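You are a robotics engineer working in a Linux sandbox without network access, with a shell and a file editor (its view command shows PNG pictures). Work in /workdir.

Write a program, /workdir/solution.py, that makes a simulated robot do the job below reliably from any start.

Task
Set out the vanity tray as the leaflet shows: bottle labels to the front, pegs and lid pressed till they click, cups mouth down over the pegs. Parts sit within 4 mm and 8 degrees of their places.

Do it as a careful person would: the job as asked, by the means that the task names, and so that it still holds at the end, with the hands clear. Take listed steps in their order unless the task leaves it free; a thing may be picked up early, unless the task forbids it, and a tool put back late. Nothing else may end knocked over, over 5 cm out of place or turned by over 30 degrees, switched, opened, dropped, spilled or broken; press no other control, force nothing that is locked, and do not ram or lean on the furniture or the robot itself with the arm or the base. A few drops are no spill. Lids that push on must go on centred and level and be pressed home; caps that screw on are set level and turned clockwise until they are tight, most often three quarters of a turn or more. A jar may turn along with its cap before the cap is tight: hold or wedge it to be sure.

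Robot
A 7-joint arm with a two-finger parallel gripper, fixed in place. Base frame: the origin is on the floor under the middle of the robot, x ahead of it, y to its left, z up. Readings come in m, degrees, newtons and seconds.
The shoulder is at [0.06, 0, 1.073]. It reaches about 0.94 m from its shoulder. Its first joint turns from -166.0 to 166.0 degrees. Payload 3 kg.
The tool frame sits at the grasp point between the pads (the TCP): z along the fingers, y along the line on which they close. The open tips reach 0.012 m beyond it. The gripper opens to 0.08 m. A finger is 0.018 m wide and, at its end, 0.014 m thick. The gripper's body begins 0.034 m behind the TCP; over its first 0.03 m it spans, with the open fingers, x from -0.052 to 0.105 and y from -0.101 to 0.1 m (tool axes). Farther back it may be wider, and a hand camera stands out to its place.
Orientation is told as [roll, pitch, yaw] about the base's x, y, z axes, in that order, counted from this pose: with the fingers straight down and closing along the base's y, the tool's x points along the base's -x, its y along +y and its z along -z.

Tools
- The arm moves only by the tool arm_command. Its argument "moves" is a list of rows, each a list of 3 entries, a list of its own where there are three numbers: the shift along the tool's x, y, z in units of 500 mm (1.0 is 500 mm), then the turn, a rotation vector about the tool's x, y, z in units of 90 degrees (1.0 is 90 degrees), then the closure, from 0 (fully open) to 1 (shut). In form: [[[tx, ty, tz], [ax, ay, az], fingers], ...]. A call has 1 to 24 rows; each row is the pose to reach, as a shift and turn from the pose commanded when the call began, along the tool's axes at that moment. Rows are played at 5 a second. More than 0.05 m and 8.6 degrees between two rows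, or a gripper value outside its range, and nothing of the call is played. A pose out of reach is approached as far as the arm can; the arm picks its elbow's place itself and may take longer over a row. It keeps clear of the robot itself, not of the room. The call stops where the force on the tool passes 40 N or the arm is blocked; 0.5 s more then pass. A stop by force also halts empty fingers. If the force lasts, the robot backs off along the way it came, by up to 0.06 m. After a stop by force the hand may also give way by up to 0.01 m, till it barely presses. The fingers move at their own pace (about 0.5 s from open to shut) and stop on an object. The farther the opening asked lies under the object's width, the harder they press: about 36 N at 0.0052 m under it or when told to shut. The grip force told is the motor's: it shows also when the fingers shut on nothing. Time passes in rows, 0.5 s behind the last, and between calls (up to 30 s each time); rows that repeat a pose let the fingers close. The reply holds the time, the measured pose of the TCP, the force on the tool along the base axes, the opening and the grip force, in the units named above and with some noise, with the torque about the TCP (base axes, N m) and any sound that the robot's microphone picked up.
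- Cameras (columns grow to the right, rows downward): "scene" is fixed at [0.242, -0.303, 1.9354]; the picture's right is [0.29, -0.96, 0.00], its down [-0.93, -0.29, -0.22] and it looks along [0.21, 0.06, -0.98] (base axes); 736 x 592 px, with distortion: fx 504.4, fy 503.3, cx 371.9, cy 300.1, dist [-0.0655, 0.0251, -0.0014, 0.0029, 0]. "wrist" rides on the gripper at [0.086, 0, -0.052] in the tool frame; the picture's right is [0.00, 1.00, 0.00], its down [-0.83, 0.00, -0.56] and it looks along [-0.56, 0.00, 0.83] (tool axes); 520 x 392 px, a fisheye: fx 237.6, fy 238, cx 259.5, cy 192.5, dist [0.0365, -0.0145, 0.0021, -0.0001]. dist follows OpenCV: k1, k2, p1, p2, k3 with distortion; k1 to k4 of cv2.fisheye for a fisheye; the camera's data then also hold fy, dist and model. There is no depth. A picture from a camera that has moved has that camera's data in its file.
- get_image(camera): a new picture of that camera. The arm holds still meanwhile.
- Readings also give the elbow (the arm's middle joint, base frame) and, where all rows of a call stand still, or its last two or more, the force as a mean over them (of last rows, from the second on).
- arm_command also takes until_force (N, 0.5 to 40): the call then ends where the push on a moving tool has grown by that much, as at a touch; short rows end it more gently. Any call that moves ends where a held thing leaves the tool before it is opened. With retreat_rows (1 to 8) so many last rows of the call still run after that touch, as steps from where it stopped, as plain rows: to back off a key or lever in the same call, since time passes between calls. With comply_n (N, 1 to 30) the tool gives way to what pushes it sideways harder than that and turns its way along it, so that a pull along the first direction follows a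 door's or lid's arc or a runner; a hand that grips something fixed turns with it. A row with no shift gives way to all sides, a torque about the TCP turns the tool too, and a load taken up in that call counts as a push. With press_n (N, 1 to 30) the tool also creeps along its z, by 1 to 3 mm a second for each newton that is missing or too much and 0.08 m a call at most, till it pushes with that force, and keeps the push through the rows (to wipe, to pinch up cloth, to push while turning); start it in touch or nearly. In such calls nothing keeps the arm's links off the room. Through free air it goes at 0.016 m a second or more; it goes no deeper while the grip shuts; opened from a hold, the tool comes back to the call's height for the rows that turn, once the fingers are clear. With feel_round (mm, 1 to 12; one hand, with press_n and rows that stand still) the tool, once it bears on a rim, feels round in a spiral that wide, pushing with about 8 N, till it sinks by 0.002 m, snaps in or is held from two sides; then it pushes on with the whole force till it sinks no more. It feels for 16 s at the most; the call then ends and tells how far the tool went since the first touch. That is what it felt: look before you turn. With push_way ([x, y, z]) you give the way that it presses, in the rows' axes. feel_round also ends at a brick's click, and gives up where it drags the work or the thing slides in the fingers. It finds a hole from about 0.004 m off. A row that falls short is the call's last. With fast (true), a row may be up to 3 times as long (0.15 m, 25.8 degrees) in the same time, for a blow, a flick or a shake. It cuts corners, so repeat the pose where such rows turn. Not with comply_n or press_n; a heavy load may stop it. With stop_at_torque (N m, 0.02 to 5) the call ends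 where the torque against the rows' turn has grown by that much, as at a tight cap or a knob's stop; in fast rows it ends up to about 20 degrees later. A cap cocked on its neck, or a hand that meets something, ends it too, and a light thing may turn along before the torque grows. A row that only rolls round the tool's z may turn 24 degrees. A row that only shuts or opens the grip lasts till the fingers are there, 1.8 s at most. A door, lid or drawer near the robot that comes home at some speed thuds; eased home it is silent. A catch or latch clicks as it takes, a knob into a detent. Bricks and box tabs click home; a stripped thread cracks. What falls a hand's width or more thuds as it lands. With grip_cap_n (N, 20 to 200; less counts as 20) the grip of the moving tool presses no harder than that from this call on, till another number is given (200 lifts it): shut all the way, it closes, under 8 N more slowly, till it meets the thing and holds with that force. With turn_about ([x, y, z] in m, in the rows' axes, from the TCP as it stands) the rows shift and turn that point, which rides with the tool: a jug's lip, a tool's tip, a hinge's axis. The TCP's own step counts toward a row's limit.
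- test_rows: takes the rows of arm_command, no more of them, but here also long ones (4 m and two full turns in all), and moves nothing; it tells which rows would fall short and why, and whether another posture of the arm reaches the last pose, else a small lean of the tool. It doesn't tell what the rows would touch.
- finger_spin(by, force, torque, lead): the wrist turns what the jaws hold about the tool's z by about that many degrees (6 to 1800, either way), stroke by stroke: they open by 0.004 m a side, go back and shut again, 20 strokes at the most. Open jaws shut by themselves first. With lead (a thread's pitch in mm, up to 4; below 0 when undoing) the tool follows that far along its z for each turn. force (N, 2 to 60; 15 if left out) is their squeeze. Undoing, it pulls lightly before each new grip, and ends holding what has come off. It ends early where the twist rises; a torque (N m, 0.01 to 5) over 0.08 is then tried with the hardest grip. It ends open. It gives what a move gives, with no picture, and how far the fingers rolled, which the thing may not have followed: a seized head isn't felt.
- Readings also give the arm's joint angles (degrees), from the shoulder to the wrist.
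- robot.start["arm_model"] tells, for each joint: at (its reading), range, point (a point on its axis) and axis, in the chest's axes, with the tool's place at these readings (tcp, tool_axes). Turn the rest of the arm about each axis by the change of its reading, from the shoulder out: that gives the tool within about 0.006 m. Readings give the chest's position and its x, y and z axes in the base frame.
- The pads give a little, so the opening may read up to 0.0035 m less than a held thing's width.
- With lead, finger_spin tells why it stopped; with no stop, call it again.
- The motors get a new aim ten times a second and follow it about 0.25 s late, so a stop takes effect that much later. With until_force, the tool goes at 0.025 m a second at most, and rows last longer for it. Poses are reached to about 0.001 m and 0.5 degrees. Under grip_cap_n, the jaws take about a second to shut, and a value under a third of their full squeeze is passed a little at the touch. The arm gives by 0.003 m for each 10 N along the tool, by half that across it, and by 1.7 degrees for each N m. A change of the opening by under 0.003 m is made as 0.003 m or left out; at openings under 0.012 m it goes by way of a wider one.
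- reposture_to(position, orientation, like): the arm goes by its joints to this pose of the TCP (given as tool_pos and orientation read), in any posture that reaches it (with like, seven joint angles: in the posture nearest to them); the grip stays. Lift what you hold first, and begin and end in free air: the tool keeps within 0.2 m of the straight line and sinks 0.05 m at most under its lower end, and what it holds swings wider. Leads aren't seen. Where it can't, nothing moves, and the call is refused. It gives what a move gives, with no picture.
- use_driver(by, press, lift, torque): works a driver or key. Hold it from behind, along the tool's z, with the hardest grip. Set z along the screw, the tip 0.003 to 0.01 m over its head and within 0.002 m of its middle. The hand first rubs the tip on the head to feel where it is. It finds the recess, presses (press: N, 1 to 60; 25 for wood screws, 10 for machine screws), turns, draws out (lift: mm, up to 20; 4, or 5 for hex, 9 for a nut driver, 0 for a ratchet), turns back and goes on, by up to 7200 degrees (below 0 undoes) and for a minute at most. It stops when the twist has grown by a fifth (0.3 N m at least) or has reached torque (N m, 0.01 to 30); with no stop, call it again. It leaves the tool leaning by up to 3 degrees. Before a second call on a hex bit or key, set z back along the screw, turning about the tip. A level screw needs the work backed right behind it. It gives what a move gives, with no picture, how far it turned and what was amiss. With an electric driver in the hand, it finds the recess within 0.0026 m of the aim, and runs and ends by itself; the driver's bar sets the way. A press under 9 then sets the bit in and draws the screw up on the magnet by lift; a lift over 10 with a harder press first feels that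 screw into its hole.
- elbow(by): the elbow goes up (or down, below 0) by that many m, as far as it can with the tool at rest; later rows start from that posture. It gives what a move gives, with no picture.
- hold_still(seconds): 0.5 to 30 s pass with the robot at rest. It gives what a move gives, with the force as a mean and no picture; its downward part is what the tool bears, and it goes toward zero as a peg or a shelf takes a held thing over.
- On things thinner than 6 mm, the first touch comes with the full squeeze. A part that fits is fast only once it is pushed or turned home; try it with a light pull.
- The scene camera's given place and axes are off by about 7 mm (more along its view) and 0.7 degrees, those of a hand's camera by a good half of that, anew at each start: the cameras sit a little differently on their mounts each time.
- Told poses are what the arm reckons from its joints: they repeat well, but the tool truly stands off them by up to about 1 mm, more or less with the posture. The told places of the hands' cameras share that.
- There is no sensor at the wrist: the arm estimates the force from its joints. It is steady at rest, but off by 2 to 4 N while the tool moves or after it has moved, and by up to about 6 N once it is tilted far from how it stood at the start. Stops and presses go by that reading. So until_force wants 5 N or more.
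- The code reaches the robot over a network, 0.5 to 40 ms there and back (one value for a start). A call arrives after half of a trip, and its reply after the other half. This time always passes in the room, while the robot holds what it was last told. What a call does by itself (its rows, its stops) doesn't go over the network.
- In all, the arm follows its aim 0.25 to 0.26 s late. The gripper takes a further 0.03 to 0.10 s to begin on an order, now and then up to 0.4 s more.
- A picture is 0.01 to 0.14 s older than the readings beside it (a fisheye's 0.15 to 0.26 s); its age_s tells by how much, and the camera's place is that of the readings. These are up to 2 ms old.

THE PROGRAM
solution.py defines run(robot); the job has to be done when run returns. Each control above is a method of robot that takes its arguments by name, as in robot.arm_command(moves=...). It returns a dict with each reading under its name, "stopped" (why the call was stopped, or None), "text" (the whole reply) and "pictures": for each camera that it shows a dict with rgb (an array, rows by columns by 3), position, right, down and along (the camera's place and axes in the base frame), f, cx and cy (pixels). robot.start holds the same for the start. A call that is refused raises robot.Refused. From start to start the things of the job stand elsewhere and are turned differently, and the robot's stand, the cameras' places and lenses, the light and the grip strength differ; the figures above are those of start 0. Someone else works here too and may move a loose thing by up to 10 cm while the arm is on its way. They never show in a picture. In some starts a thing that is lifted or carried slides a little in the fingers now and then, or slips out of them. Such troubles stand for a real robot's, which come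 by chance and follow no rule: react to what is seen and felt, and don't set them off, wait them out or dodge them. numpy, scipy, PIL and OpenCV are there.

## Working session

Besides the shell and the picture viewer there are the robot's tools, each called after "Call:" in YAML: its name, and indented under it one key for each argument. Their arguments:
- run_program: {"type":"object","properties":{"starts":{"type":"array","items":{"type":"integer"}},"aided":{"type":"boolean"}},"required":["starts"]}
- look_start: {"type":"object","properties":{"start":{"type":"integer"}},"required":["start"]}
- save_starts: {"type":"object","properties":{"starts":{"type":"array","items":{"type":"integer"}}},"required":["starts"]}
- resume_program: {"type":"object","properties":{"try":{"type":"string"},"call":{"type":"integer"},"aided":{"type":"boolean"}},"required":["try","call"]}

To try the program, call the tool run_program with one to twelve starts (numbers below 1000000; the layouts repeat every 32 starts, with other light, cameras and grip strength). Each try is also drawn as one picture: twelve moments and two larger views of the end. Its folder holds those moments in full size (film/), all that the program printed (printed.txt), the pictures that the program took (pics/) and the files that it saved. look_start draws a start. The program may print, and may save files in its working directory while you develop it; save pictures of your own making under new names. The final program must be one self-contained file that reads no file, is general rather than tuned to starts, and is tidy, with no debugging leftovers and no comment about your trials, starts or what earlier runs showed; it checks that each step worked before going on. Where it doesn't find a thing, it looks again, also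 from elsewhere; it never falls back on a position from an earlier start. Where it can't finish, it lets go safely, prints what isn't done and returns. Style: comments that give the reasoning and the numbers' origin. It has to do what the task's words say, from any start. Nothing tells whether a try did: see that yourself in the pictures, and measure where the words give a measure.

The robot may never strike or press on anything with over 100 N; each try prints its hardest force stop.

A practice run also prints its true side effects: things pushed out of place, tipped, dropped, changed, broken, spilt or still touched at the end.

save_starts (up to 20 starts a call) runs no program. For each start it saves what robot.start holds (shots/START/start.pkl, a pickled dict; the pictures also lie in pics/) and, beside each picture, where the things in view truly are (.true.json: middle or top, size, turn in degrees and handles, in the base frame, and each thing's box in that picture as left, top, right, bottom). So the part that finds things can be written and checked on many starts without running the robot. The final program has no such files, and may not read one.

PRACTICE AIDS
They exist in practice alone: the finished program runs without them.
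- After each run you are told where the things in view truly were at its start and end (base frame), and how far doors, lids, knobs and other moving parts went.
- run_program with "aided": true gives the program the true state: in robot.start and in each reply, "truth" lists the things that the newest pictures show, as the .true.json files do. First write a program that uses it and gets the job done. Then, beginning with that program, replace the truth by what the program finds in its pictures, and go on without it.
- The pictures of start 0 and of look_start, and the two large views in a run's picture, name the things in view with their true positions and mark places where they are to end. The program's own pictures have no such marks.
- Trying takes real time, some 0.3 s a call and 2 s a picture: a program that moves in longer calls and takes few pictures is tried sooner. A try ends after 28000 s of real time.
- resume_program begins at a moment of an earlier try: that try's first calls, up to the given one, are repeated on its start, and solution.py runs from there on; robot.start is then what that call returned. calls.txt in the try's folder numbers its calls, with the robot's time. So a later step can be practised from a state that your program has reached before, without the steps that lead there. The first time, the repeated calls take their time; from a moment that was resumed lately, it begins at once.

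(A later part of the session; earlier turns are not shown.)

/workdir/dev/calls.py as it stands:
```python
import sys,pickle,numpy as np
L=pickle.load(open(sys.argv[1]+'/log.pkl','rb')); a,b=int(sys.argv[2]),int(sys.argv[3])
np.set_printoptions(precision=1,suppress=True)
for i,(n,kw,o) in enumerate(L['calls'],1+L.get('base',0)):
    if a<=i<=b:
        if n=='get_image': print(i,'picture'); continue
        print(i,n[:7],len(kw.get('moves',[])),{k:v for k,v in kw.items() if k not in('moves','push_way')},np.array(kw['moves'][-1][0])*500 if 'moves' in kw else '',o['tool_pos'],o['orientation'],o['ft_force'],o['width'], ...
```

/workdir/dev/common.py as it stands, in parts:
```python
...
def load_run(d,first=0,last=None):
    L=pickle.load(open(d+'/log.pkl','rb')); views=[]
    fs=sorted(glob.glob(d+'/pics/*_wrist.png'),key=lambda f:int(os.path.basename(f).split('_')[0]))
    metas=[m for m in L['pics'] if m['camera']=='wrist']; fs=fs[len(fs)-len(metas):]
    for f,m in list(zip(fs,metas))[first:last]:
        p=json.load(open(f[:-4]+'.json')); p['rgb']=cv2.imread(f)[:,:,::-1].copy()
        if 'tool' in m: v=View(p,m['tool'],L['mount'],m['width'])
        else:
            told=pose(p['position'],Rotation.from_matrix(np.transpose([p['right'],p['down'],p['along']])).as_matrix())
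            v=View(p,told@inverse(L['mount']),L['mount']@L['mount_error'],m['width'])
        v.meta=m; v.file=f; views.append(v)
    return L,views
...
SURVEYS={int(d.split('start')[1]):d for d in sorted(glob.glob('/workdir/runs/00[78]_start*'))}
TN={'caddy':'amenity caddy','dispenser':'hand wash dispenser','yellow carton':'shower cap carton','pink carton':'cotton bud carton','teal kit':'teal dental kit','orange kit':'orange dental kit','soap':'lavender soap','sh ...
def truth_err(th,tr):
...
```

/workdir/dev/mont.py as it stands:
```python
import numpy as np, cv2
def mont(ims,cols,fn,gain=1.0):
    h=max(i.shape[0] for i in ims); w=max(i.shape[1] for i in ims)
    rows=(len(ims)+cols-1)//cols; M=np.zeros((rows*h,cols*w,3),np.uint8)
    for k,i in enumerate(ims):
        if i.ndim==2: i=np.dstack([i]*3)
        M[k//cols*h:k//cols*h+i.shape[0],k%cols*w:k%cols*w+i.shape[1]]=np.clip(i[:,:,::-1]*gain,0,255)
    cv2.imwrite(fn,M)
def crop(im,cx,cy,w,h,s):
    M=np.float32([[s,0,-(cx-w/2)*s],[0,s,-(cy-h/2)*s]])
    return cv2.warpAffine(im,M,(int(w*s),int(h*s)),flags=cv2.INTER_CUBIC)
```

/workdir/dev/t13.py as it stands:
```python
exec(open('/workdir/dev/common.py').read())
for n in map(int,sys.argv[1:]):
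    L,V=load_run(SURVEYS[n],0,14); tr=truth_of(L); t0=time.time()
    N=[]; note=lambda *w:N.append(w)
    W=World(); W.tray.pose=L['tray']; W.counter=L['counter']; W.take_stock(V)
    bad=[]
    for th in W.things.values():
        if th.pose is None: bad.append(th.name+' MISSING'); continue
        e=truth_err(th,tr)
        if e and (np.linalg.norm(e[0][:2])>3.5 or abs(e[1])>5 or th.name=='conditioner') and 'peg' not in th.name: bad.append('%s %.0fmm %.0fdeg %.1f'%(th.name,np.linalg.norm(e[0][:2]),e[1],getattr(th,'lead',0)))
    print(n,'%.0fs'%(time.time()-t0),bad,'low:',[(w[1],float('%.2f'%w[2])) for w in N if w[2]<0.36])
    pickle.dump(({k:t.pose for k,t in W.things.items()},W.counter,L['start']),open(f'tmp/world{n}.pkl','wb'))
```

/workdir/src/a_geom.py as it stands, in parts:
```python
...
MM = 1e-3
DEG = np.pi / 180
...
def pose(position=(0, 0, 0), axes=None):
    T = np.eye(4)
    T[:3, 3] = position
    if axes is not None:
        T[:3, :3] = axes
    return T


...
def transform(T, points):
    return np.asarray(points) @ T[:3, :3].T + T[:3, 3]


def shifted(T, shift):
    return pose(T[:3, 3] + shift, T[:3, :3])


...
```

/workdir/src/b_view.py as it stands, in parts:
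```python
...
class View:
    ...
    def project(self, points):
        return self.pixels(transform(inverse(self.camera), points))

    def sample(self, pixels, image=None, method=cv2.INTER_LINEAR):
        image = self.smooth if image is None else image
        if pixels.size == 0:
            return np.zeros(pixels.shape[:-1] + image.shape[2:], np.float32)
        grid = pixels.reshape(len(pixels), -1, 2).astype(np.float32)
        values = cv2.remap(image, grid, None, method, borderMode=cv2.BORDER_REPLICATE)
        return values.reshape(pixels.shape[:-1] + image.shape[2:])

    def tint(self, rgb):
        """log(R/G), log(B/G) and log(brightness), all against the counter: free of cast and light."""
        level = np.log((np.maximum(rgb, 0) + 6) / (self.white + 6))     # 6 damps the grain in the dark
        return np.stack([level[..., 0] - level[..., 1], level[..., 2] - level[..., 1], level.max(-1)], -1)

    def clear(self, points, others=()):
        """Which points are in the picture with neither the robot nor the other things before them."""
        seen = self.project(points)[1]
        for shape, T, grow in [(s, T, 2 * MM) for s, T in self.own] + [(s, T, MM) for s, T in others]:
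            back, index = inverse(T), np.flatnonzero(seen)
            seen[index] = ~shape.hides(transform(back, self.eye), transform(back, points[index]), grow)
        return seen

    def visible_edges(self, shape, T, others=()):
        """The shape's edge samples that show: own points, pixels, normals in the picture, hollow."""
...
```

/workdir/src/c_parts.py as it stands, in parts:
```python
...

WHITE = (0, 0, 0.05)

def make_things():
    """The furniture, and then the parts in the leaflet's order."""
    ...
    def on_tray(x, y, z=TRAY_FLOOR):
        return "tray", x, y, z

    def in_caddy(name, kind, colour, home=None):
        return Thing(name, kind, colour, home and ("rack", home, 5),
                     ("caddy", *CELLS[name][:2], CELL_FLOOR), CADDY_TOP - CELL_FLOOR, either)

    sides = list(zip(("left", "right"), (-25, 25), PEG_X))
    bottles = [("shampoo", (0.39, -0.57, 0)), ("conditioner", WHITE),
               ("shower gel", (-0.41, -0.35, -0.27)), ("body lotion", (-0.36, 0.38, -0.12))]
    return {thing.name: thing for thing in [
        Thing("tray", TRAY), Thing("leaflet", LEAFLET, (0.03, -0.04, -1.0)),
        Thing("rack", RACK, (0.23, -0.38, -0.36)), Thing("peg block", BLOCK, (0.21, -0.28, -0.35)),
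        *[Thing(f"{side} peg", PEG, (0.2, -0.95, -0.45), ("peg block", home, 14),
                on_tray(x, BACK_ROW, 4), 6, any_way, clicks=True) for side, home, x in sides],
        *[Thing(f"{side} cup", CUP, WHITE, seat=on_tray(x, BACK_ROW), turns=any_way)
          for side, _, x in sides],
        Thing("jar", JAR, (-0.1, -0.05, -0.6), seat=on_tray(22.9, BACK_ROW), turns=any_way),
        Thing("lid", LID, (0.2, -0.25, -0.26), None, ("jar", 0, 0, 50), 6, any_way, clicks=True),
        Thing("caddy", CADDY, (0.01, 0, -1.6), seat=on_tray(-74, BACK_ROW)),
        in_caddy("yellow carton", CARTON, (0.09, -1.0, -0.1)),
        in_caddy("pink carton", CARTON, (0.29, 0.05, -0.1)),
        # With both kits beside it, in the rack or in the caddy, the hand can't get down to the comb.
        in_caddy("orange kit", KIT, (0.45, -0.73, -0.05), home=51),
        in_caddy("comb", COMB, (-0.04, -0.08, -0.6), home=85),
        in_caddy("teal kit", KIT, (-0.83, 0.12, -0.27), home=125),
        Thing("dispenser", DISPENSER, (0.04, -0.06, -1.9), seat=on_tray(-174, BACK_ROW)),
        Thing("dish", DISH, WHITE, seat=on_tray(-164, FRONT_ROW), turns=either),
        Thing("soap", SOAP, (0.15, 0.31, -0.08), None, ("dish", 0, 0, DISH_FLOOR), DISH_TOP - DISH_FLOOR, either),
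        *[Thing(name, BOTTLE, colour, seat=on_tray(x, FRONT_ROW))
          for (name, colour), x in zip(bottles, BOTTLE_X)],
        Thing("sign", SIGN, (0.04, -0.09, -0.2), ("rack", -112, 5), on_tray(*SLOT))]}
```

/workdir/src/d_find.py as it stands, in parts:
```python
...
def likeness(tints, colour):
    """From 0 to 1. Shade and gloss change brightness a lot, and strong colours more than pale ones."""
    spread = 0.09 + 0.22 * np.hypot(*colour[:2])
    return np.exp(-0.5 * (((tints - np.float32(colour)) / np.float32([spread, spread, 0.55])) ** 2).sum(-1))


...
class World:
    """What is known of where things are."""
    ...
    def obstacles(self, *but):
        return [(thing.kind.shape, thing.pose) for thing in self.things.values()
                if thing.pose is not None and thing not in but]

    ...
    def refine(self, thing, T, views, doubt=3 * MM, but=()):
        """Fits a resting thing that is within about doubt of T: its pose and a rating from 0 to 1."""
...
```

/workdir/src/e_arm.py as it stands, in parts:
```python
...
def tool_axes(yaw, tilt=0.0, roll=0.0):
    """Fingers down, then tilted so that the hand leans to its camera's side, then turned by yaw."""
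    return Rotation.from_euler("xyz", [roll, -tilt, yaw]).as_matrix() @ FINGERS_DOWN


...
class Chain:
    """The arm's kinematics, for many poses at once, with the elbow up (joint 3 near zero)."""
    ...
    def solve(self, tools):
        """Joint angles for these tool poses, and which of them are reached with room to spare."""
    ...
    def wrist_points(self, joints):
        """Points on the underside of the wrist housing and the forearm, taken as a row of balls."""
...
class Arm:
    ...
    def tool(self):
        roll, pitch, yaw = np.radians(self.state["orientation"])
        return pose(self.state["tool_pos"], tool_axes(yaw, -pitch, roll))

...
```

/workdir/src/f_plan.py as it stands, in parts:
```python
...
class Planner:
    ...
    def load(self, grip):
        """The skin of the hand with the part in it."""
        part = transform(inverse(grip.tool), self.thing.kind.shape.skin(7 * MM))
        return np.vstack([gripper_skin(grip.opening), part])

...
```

```bash
cd /workdir; python3 - <<'E'
def sub(f,a,b):
    s=open(f).read(); assert s.count(a)==1,(f,a,s.count(a)); open(f,'w').write(s.replace(a,b))
sub('src/b_view.py','''        """log(R/G), log(B/G) and log(brightness), all against the counter: free of cast and light."""
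        level = np.log((np.maximum(rgb, 0) + 6) / (self.white + 6))     # 6 damps the grain in the dark
        return np.stack([level[..., 0] - level[..., 1], level[..., 2] - level[..., 1], level.max(-1)], -1)
''','''        """Redness, blueness and log(brightness), all against the counter: free of cast and light."""
        level = (np.maximum(rgb, 0) + 6) / (self.white + 6)     # 6 damps the grain in the dark
        top = level.max(-1, keepdims=True)
        return np.concatenate([(level[..., ::2] - level[..., 1:2]) / top, np.log(top)], -1)
''')
E
cat > tmp/a.py <<'E'
exec(open('/workdir/dev/common.py').read())
W=make_things(); S={k:[] for k in W}; C={k:[] for k in W}
def add(D,v,poses,maxd):
    for k,T in poses.items():
        th=W[k]
        if T is None or not len(th.kind.core): continue
        core=transform(T,np.reshape(th.kind.core,(-1,3))*MM)
        if np.linalg.norm(core.mean(0)-v.eye)>maxd: continue
        ok=v.clear(core,[(W[j].kind.shape,p) for j,p in poses.items() if j!=k and p is not None])
        if ok.any(): D[k].append(v.tint(v.sample(v.project(core[ok])[0])))
for n,d in SURVEYS.items():
    L,V=load_run(d,0,14); poses=pickle.load(open(f'tmp/world{n}.pkl','rb'))[0]
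    for v in V: add(S,v,poses,0.45)
L,V=load_run('runs/011_start0')
for v in V:
    if not v.meta['holding']: add(C,v,{k:p for k,p in v.meta['poses'].items() if k not in('left cup',) and not (k=='dispenser' and v.meta['call']>260)},0.2)
np.set_printoptions(precision=2)
for k in W:
    if S[k]:
        a=np.vstack(S[k]); print('%-14s'%k,np.median(a,0),np.percentile(a,10,0),np.percentile(a,90,0),'close',*( [np.median(np.vstack(C[k]),0),np.percentile(np.vstack(C[k]),10,0),np.percentile(np.vstack(C[k]),90,0)] if C[k] else []))
E
python3 tmp/a.py
```

```text
leaflet        [ 0.03 -0.06 -0.79] [ 0.   -0.11 -1.2 ] [ 0.1   0.06 -0.48] close [ 0.05 -0.08 -0.93] [ 0.04 -0.08 -1.02] [ 0.05 -0.08 -0.85]
rack           [ 0.2  -0.24 -0.3 ] [ 0.18 -0.27 -0.46] [ 0.22 -0.21 -0.22] close [ 0.2  -0.24 -0.18] [ 0.18 -0.25 -0.46] [ 0.22 -0.2  -0.14]
peg block      [ 0.19 -0.18 -0.38] [ 0.17 -0.23 -0.53] [ 0.21 -0.16 -0.29] close [ 0.2  -0.22 -0.56] [ 0.18 -0.26 -0.65] [ 0.24 -0.14 -0.31]
left peg       [ 0.2  -0.48 -0.37] [ 0.05 -0.54 -0.58] [ 0.25 -0.33  0.11] close [ 0.23 -0.54 -0.7 ] [ 0.2  -0.57 -0.97] [ 0.26 -0.5  -0.22]
right peg      [ 0.2  -0.48 -0.38] [ 0.06 -0.52 -0.55] [ 0.25 -0.41  0.01] close [ 0.24 -0.54 -0.7 ] [ 0.23 -0.56 -0.82] [ 0.25 -0.51 -0.55]
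left cup       [ 0.   -0.    0.04] [-0.01 -0.02 -0.05] [0.01 0.02 0.16] close
right cup      [-0.    0.    0.11] [-0.03 -0.01 -0.  ] [0.01 0.04 0.23] close [ 0.01 -0.03 -0.19] [-0.   -0.04 -0.25] [ 0.02 -0.01  0.04]
jar            [-0.08 -0.04 -0.49] [-0.11 -0.08 -0.72] [-0.05 -0.   -0.21] close [-0.13 -0.09 -0.79] [-0.19 -0.15 -1.22] [-0.09 -0.03 -0.6 ]
lid            [ 0.18 -0.19 -0.3 ] [ 0.16 -0.22 -0.46] [ 0.21 -0.16 -0.14] close [ 0.23 -0.25 -0.49] [ 0.2  -0.28 -0.75] [ 0.25 -0.22 -0.24]
caddy          [ 0.01 -0.01 -1.36] [-0.02 -0.07 -1.58] [ 0.05  0.04 -0.86] close [ 0.01 -0.02 -1.54] [-0.03 -0.16 -2.18] [ 0.16  0.05 -1.14]
yellow carton  [ 0.08 -0.57 -0.1 ] [ 0.07 -0.6  -0.24] [ 0.1  -0.52  0.08] close [ 0.09 -0.54 -0.15] [ 0.07 -0.6  -0.26] [ 0.1  -0.43 -0.1 ]
pink carton    [ 0.26  0.05 -0.07] [ 0.23  0.03 -0.19] [0.27 0.06 0.08] close [ 0.25  0.05 -0.1 ] [ 0.22  0.04 -0.23] [ 0.27  0.06 -0.03]
orange kit     [ 0.38 -0.32 -0.03] [ 0.34 -0.34 -0.2 ] [ 0.39 -0.26  0.06] close [ 0.34 -0.25 -0.16] [ 0.29 -0.32 -0.84] [ 0.39 -0.2   0.2 ]
comb           [-0.06 -0.01 -0.65] [-0.1  -0.11 -0.99] [-0.02  0.02 -0.4 ] close [-0.03 -0.07 -0.87] [-0.05 -0.14 -1.17] [-0.01  0.01 -0.55]
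teal kit       [-0.52  0.12 -0.26] [-0.55  0.1  -0.39] [-0.45  0.13 -0.14] close [-0.46  0.12 -0.39] [-0.54  0.11 -0.67] [-0.38  0.14 -0.11]
dispenser      [ 0.04 -0.07 -1.81] [-0.01 -0.13 -2.34] [ 0.08  0.01 -1.35] close [-0.   -0.08 -1.63] [-0.05 -0.13 -2.31] [ 0.03  0.02 -1.54]
dish           [-0.01  0.    0.06] [-0.02 -0.01 -0.05] [0.   0.02 0.23] close [ 0.   -0.03 -0.22] [-0.01 -0.04 -0.41] [ 0.03 -0.   -0.  ]
soap           [ 0.12  0.27 -0.07] [ 0.1   0.24 -0.16] [0.13 0.28 0.02] close [ 0.12  0.24 -0.54] [-0.   -0.   -0.65] [0.14 0.26 0.06]
shampoo        [ 0.32 -0.29  0.  ] [ 0.28 -0.36 -0.08] [ 0.36 -0.24  0.08] close [ 0.38 -0.38 -0.32] [ 0.35 -0.39 -0.36] [ 0.39 -0.33 -0.05]
conditioner    [ 0.   -0.02  0.08] [-0.02 -0.03 -0.02] [0.01 0.01 0.21] close [ 0.01 -0.05 -0.17] [ 0.   -0.06 -0.3 ] [ 0.03 -0.03 -0.09]
shower gel     [-0.34 -0.29 -0.26] [-0.4  -0.36 -0.43] [-0.28 -0.23 -0.17] close [-0.39 -0.38 -0.69] [-0.41 -0.4  -0.83] [-0.23 -0.19 -0.11]
body lotion    [-0.2   0.32 -0.09] [-0.23  0.27 -0.17] [-0.17  0.34  0.03] close [-0.23  0.33 -0.38] [-0.23  0.27 -0.48] [-0.15  0.35 -0.23]
sign           [ 0.04 -0.07 -0.08] [ 0.02 -0.12 -0.36] [ 0.07 -0.05 -0.02] close [ 0.04 -0.08 -0.32] [ 0.   -0.13 -0.45] [ 0.05 -0.   -0.1 ]
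```

```bash
cd /workdir; cat > dev/moves.py <<'E'
# things that truly changed place between pictures while not held
exec(open('/workdir/dev/common.py').read())
for d in sys.argv[1:]:
    L=pickle.load(open(d+'/log.pkl','rb')); last={}; heldsince=set()
    for m in L['pics']:
        if m['holding']: heldsince.add(TN[m['holding']])
        for t in m['truth'] or []:
            k=t['name']
            if k in('rinse cup','cup peg'): continue
            if k in last and not (k in heldsince) and (np.linalg.norm(np.subtract(t['centre'],last[k][1]['centre']))>0.0025 or abs(t['tilt']-last[k][1]['tilt'])>3):
                print(d,k,'between',last[k][0],m['call'],last[k][1]['centre'],last[k][1]['yaw'],'->',t['centre'],t['yaw'],'tilt',t['tilt'])
            last[k]=(m['call'],t)
            if not m['holding']: heldsince.discard(k)
E
python3 dev/moves.py runs/011_start0; python3 dev/calls.py runs/011_start0 70 75; python3 dev/calls.py runs/011_start0 139 144; python3 dev/calls.py runs/011_start0 455 460; python3 -c "
import pickle; L=pickle.load(open('/workdir/runs/011_start0/log.pkl','rb')); print(L['calls'][72-57][2]['text'][-400:]); S={}
for m in L['pics']:
    for t in m['truth']: S[t['name']]=t['size']
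print(S)"
```

```text
runs/011_start0 lavender soap between 288 291 [0.324, -0.078, 0.75] 82.0 -> [0.377, -0.157, 0.75] 84.0 tilt 0
70 arm_com 4 {'until_force': 6} [ 3.7 -0.4 10.4] [0.5944, -0.4253, 0.8056] [-0.1, -16.9, -120.4] [-1.8, -1.9, 1.5] 0.0148 36.0 stopped in row 4: the force on the tool changed by as much a 
71 arm_com 4 {'until_force': 6} [ 3.1 -1.1  8. ] [0.5944, -0.4252, 0.8052] [-0.1, -16.9, -120.4] [-0.3, -3.1, 2.6] 0.0148 35.8 stopped in row 3: the force on the tool changed by as much a 
72 arm_com 10 {'press_n': 25} [0. 0. 0.] [0.5951, -0.4254, 0.7979] [0.1, -16.8, -120.5] [-5.9, 1.0, 22.8] 0.0151 35.6  snap
73 arm_com 2 {} [0. 0. 0.] [0.5952, -0.4259, 0.7974] [-0.2, -16.9, -120.4] [-1.7, -1.0, 2.0] 0.0281 0.0  
74 arm_com 4 {} [-10.3  -0.1 -33.9] [0.5941, -0.4248, 0.8216] [-0.2, -16.9, -120.4] [-0.8, -2.1, 0.8] 0.0281 0.1  
75 picture
139 arm_com 4 {'until_force': 6} [ 0.6 -0.2 10.9] [0.5964, -0.2709, 0.8242] [0.4, -1.0, 74.8] [-1.6, -1.7, 2.7] 0.0151 35.7 stopped in row 4: the force on the tool changed by as much a 
140 arm_com 3 {'until_force': 6} [-0.2  0.5  5.6] [0.5965, -0.271, 0.8242] [0.4, -1.0, 74.8] [-1.9, -1.2, 2.2] 0.0151 35.5 stopped in row 3: the force on the tool changed by as much a 
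141 arm_com 10 {'press_n': 25} [0. 0. 0.] [0.5971, -0.2712, 0.8226] [0.4, -0.7, 74.9] [-9.6, 2.1, 24.0] 0.0151 36.2  snap
142 arm_com 2 {} [0. 0. 0.] [0.5966, -0.271, 0.8226] [0.4, -0.7, 74.9] [-0.9, -1.9, 1.1] 0.0281 0.0  
143 arm_com 4 {} [ -0.4   0.2 -32.1] [0.5966, -0.2708, 0.8433] [0.4, -0.7, 74.9] [-0.6, -2.0, -1.4] 0.0281 0.1  
144 picture
455 arm_com 2 {} [-0.1  0.4 -0.2] [0.5004, -0.3927, 0.8382] [0.7, -23.0, 88.7] [-1.9, -0.4, -0.6] 0.0023 36.1  
456 arm_com 5 {'until_force': 6} [ 6.5 -0.7 13.3] [0.5005, -0.3936, 0.8274] [0.7, -23.0, 88.7] [0.0, 1.2, -0.1] 0.0023 35.7 stopped in row 5: the force on the tool changed by as much a 
457 arm_com 2 {'until_force': 6} [ 1.4 -0.4  3.7] [0.5005, -0.394, 0.8272] [0.8, -23.4, 88.7] [-0.8, 0.5, -0.4] 0.0023 36.2 stopped in row 2: the force on the tool changed by as much a 
458 arm_com 2 {} [0. 0. 0.] [0.5005, -0.394, 0.8272] [0.8, -23.4, 88.7] [-0.6, 0.6, -0.8] 0.0154 0.0  
459 arm_com 4 {} [-13.4   0.4 -30.9] [0.5007, -0.3939, 0.8606] [0.7, -23.3, 88.7] [0.7, -0.9, -1.5] 0.0154 0.0  
460 picture
ft_force: [-5.9, 1.0, 22.8]
mean force: [-5.41, 0.81, 19.56]
moment: [0.2, 0.21, 0.08]
width: 0.0151
gripper_force: 35.6
joint angles: [-13.8, 48.3, -25.0, 95.3, 2.5, 39.0, 87.5]
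elbow: [0.329, -0.1019, 1.2269]
joints allow a turn about the tool's z of: [50.0, -330.0]
chest position: [-0.0004, 0.0003, 1.0729]
chest axes: [[1.0, 0.0, 0.0005], [0.0, 1.0, -0.0004], [-0.0005, 0.0004, 1.0]]
heard: snap
{'hand wash dispenser': [0.058, 0.066, 0.191], 'amenity caddy': [0.1, 0.058, 0.062], 'shower cap carton': [0.04, 0.016, 0.1], 'cotton bud carton': [0.04, 0.016, 0.1], 'teal dental kit': [0.026, 0.017, 0.19], 'comb carton': [0.026, 0.013, 0.15], 'orange dental kit': [0.026, 0.017, 0.19], 'welcome sign': [0.06, 0.003, 0.08], 'rinse cup': [0.07, 0.07, 0.085], 'shampoo miniature': [0.028, 0.028, 0.083], 'conditioner miniature': [0.028, 0.028, 0.083], 'shower gel miniature': [0.028, 0.028, 0.083], 'body lotion miniature': [0.028, 0.028, 0.083], 'china soap dish': [0.082, 0.056, 0.022], 'lavender soap': [0.054, 0.034, 0.02]}
```

```bash
cd /workdir; cat > solution.py <<'E'
def run(robot):
    def go(tag,rows,g,**k):
        o=robot.arm_command(moves=[[[0,0,z/500],[0,0,0],g] for z in rows],**k); print(tag,o['tool_pos'],o['ft_force'],o['width'],o['stopped'])
    print(robot.start['tool_pos'],robot.start['ft_force'])
    go('still',[0,0],1); go('still',[0,0],1); go('up1',[-1,-1],1); go('open',[0,0],0.65); go('up1',[-1,-1],0.65); go('up5',[-5,-5],0.65); go('up10',[-10,-10],0.65); go('up10',[-10,-10],0.65)
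E
```

```text
(no output)
```

Call:
resume_program:
  try: "runs/011_start0"
  call: 141

```text
start 0: the program ran to its end; ended at 237 s after 8 calls; force stops 1, the hardest at 40 N; side effects: none; picture: runs/012_start0/film.png
truly, at the start (base frame, m): hand wash dispenser middle [0.822, -0.07, 0.835], turned 38.0 degrees; amenity caddy middle [0.399, 0.023, 0.771], turned 1.0 degrees; shower cap carton middle [0.369, 0.271, 0.79], turned -90.0 degrees; cotton bud carton middle [0.351, -0.246, 0.79], turned 107.0 degrees; teal dental kit middle [0.62, 0.16, 0.84], turned 0.0 degrees; comb carton middle [0.58, 0.16, 0.82], turned 0.0 degrees; orange dental kit middle [0.546, 0.16, 0.84], turned 0.0 degrees; welcome sign middle [0.383, 0.159, 0.785], turned 0.0 degrees; rinse cup middle [0.461, -0.554, 0.782], turned 105.0 degrees; rinse cup middle [0.647, -0.588, 0.782], turned -101.0 degrees; shampoo miniature middle [0.414, -0.238, 0.781], turned -107.0 degrees; conditioner miniature middle [0.308, -0.427, 0.781], turned 100.0 degrees; shower gel miniature middle [0.427, -0.67, 0.781], turned 20.0 degrees; body lotion miniature middle [0.403, -0.399, 0.781], turned -169.0 degrees; china soap dish middle [0.56, 0.312, 0.751], turned -91.0 degrees; lavender soap middle [0.324, -0.078, 0.75], turned 82.0 degrees
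truly, at the end (base frame, m): hand wash dispenser middle [0.822, -0.07, 0.835], turned 38.0 degrees; amenity caddy middle [0.399, 0.023, 0.771], turned 1.0 degrees; shower cap carton middle [0.369, 0.271, 0.79], turned -90.0 degrees; cotton bud carton middle [0.351, -0.246, 0.79], turned 107.0 degrees; teal dental kit middle [0.62, 0.16, 0.84], turned 0.0 degrees; comb carton middle [0.58, 0.16, 0.82], turned 0.0 degrees; orange dental kit middle [0.546, 0.16, 0.84], turned 0.0 degrees; welcome sign middle [0.383, 0.159, 0.785], turned 0.0 degrees; rinse cup middle [0.511, -0.511, 0.782], turned 105.0 degrees; rinse cup middle [0.641, -0.524, 0.782], turned -102.0 degrees; shampoo miniature middle [0.414, -0.238, 0.781], turned -107.0 degrees; conditioner miniature middle [0.308, -0.427, 0.781], turned 100.0 degrees; shower gel miniature middle [0.427, -0.67, 0.781], turned 20.0 degrees; body lotion miniature middle [0.403, -0.399, 0.781], turned -169.0 degrees; china soap dish middle [0.56, 0.312, 0.751], turned -91.0 degrees; lavender soap middle [0.324, -0.078, 0.75], turned 82.0 degrees
[0.5954, -0.2668, 0.8231] [0.8, -2.3, -0.8]
still [0.5953, -0.2668, 0.8231] [0.8, -2.0, -0.5] 0.0151 None
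still [0.5953, -0.2668, 0.8231] [0.8, -1.9, -0.5] 0.0151 None
up1 [0.5955, -0.2671, 0.8242] [0.1, -1.4, -1.0] 0.0151 None
open [0.5955, -0.2671, 0.8243] [-0.1, -1.2, 0.1] 0.0281 None
up1 [0.5952, -0.267, 0.8255] [-0.7, -0.2, -0.1] 0.0281 None
up5 [0.5951, -0.267, 0.8306] [-0.9, -1.7, -0.5] 0.0281 None
up10 [0.5954, -0.2669, 0.8405] [-0.9, -1.5, 0.8] 0.0281 None
up10 [0.5952, -0.2669, 0.8504] [-1.0, -1.1, -0.7] 0.0281 None
```

```bash
cd /workdir; python3 - <<'E'
def sub(f,a,b):
    s=open(f).read(); assert s.count(a)==1,(f,a,s.count(a)); open(f,'w').write(s.replace(a,b))
f='src/c_parts.py'
for a,b in [("WHITE = (0, 0, 0.05)","WHITE = (0, -0.02, 0)"),("(0.39, -0.57, 0)","(0.35, -0.33, -0.1)"),("(-0.41, -0.35, -0.27)","(-0.36, -0.32, -0.4)"),("(-0.36, 0.38, -0.12)","(-0.21, 0.32, -0.2)"),
 ("(0.03, -0.04, -1.0)","(0.03, -0.06, -0.9)"),("(0.23, -0.38, -0.36)","(0.2, -0.24, -0.3)"),("(0.21, -0.28, -0.35)","(0.19, -0.2, -0.42)"),("(0.2, -0.95, -0.45)","(0.2, -0.5, -0.45)"),
 ("(-0.1, -0.05, -0.6)","(-0.1, -0.06, -0.6)"),("(0.2, -0.25, -0.26)","(0.2, -0.21, -0.36)"),("(0.01, 0, -1.6)","(0.01, -0.01, -1.5)"),("(0.09, -1.0, -0.1)","(0.08, -0.56, -0.15)"),
 ("(0.29, 0.05, -0.1)","(0.25, 0.05, -0.12)"),("(0.45, -0.73, -0.05)","(0.37, -0.3, -0.12)"),("(-0.04, -0.08, -0.6)","(-0.05, -0.04, -0.7)"),("(-0.83, 0.12, -0.27)","(-0.5, 0.12, -0.3)"),
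 ("(0.04, -0.06, -1.9)","(0.03, -0.07, -1.8)"),("(0.15, 0.31, -0.08)","(0.12, 0.26, -0.2)"),("(0.04, -0.09, -0.2)","(0.04, -0.07, -0.2)")]: sub(f,a,b)
sub('src/d_find.py',"spread = 0.09 + 0.22 * np.hypot(*colour[:2])","spread = 0.075 + 0.1 * np.hypot(*colour[:2])")
E
(python3 dev/t13.py 0 1 2 3 4 5 > tmp/t13a.txt &  python3 dev/t13.py 6 7 8 9 10 11 > tmp/t13b.txt; wait); cat tmp/t13a.txt tmp/t13b.txt
cat > tmp/a.py <<'E'
exec(open('/workdir/dev/common.py').read())
L,V=load_run('runs/011_start0'); ch=Chain(L['start']); np.set_printoptions(precision=0)
D=[]
for i,(n,kw,o) in enumerate(L['calls'],57):
    if 'joint angles' in o:
        r,p,y=np.radians(o['orientation']); T=pose(o['tool_pos'],tool_axes(y,-p,r)); q,ok=ch.solve(T[None]); qt=np.radians(o['joint angles'])
        d=np.linalg.norm(ch.wrist_points(q)-ch.wrist_points(qt[None]),axis=2)[0]
        D.append([i,*((qt-q[0])/DEG),d[:87].max()*1000,d.max()*1000])
D=np.array(D); print(np.percentile(np.abs(D[:,1:]),[50,90,100],0)); print(D[::22])
W=World(); W.counter=L['counter']; np.set_printoptions(precision=2); R={}
t0=time.time();k=0
for v in V:
    for n,p in v.meta['poses'].items(): W.things[n].pose=p
    if v.meta['holding']: W.things[v.meta['holding']].pose=v.tool@v.meta['held']
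    for th in W.things.values():
        if th.name==v.meta['holding'] or th.name in('left cup','tray','leaflet') or (th.name=='dispenser' and v.meta['call']>260): continue
        if np.linalg.norm(th.pose[:2,3]-v.tool[:2,3])>0.22 or th.pose[2,3]>W.counter+0.003: continue
        P=v.visible_edges(th.kind.shape,th.pose,W.obstacles(th))[0]
        core=transform(th.pose,np.reshape(th.kind.core,(-1,3))*MM)
        if len(P)<30 or v.clear(core,W.obstacles(th)).mean()<0.7: continue
        T,r=W.refine(th,th.pose,[v]); k+=1
        T2,r2=W.refine(th,shifted(th.pose,[0.045,0.045,0]),[v])
        R.setdefault(th.name,[]).append((v.meta['call'],round(float(r),2),round(float(r2),2)))
print(k,time.time()-t0)
for n,r in R.items(): print(n,len(r),'low',sorted(r,key=lambda x:x[1])[:4],'false',sorted([x[2] for x in r])[-3:])
E
python3 tmp/a.py
```

```text
0 19s ['conditioner 2mm -170deg 0.0', 'body lotion 2mm -9deg 0.0'] low: []
1 20s ['conditioner 2mm 122deg 0.0', 'body lotion 1mm -9deg 0.0'] low: []
2 20s ['dispenser 1mm -10deg 0.0', 'conditioner 1mm 178deg 0.0', 'body lotion 1mm -5deg 0.0'] low: []
3 21s ['conditioner 1mm -31deg 0.0', 'shower gel 0mm 14deg 0.0'] low: []
4 19s ['conditioner 1mm 77deg 0.0', 'shower gel 1mm 7deg 0.0'] low: []
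5 19s ['conditioner 1mm -107deg 0.0'] low: []
6 19s ['conditioner 1mm -14deg 0.0', 'body lotion 1mm 16deg 0.0'] low: []
7 20s ['conditioner 1mm 42deg 0.0'] low: []
8 20s ['conditioner 1mm 102deg 0.0', 'body lotion 1mm -8deg 0.0'] low: []
9 21s ['shampoo 1mm -8deg 0.0', 'conditioner 1mm 42deg 0.0'] low: [('jar', 0.29)]
10 19s ['conditioner 1mm -169deg 0.0'] low: []
11 18s ['conditioner 1mm 56deg 0.0', 'shower gel 2mm 15deg 0.0', 'body lotion 2mm 8deg 0.0'] low: []
[[  9.   0.  11.   0.   7.   1.   4.   9.  21.]
 [ 30.   3.  28.   1.  26.   3.  18.  39.  79.]
 [ 87.  29.  74.  19. 144.  29. 125. 217. 217.]]
[[ 57.   9.   1. -15.   0.  17.  -1.  -7.  15.  35.]
 [ 88.  12.   1. -12.   0.  12.  -1.  -8.  18.  32.]
 [120.  -8.   0.   8.  -0.  -4.   3.   1.   3.  16.]
 [150.  -5.   0.   5.   0.  -3.  -1.   2.   4.  12.]
 [179. -10.   0.  10.  -0.  -6.   1.   4.   9.  17.]
 [211.   4.   0.  -4.   0.   2.  -0.  -1.   3.   6.]
 [243.  -8.   0.   8.  -0.  -1.   0.   1.   2.   5.]
 [272. -41.  13.  44.  -2. -49.   9.  30.  63. 148.]
 [302.   3.   0.   2.  -2.  26.   1. -21.  45.  45.]
 [334.   5.   0.  -5.  -0.  -0.  -0.   0.   1.   2.]
 [367.   4.   0.  -4.  -0.  -0.  -0.   0.   1.   2.]
 [400.   5.   0.  -5.  -0.   3.  -0.  -2.   4.   8.]
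 [432.   6.   0.  -5.  -0.   4.   0.  -3.   6.  10.]
 [459.  11.   1. -12.  -1.   7.   2.  -4.  10.  26.]]
135 4.555298089981079
peg block 6 low [(61, 0.54, 0.0), (408, 0.54, 0.0), (405, 0.57, 0.0), (80, 0.63, 0.04)] false [0.0, 0.0, 0.04]
shower gel 4 low [(58, 0.28, 0.08), (94, 0.35, 0.01), (61, 0.44, 0.04), (405, 0.52, 0.0)] false [0.01, 0.04, 0.08]
body lotion 28 low [(65, 0.55, 0.0), (392, 0.57, 0.0), (63, 0.58, 0.0), (92, 0.61, 0.02)] false [0.0, 0.02, 0.05]
right peg 1 low [(75, 0.57, 0.0)] false [0.0]
right cup 1 low [(94, 0.61, 0.08)] false [0.08]
jar 2 low [(112, 0.54, 0.0), (94, 0.86, 0.02)] false [0.0, 0.02]
lid 3 low [(127, 0.55, 0.0), (94, 0.8, 0.0), (97, 0.84, 0.0)] false [0.0, 0.0, 0.0]
caddy 1 low [(146, 0.6, 0.0)] false [0.0]
soap 5 low [(291, 0.0, 0.0), (295, 0.0, 0.0), (298, 0.5, 0.0), (146, 0.56, 0.0)] false [0.0, 0.0, 0.0]
rack 2 low [(166, 0.73, 0.0), (163, 0.76, 0.0)] false [0.0, 0.0]
yellow carton 1 low [(163, 0.85, 0.0)] false [0.0]
dish 9 low [(271, 0.61, 0.01), (166, 0.63, 0.15), (163, 0.72, 0.13), (198, 0.75, 0.1)] false [0.11, 0.13, 0.15]
shampoo 52 low [(231, 0.44, 0.09), (397, 0.5, 0.0), (222, 0.54, 0.08), (395, 0.57, 0.0)] false [0.09, 0.14, 0.18]
pink carton 1 low [(183, 0.72, 0.0)] false [0.0]
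dispenser 1 low [(251, 0.42, 0.01)] false [0.01]
conditioner 18 low [(389, 0.48, 0.02), (384, 0.64, 0.01), (387, 0.64, 0.03), (382, 0.7, 0.0)] false [0.15, 0.16, 0.16]
```

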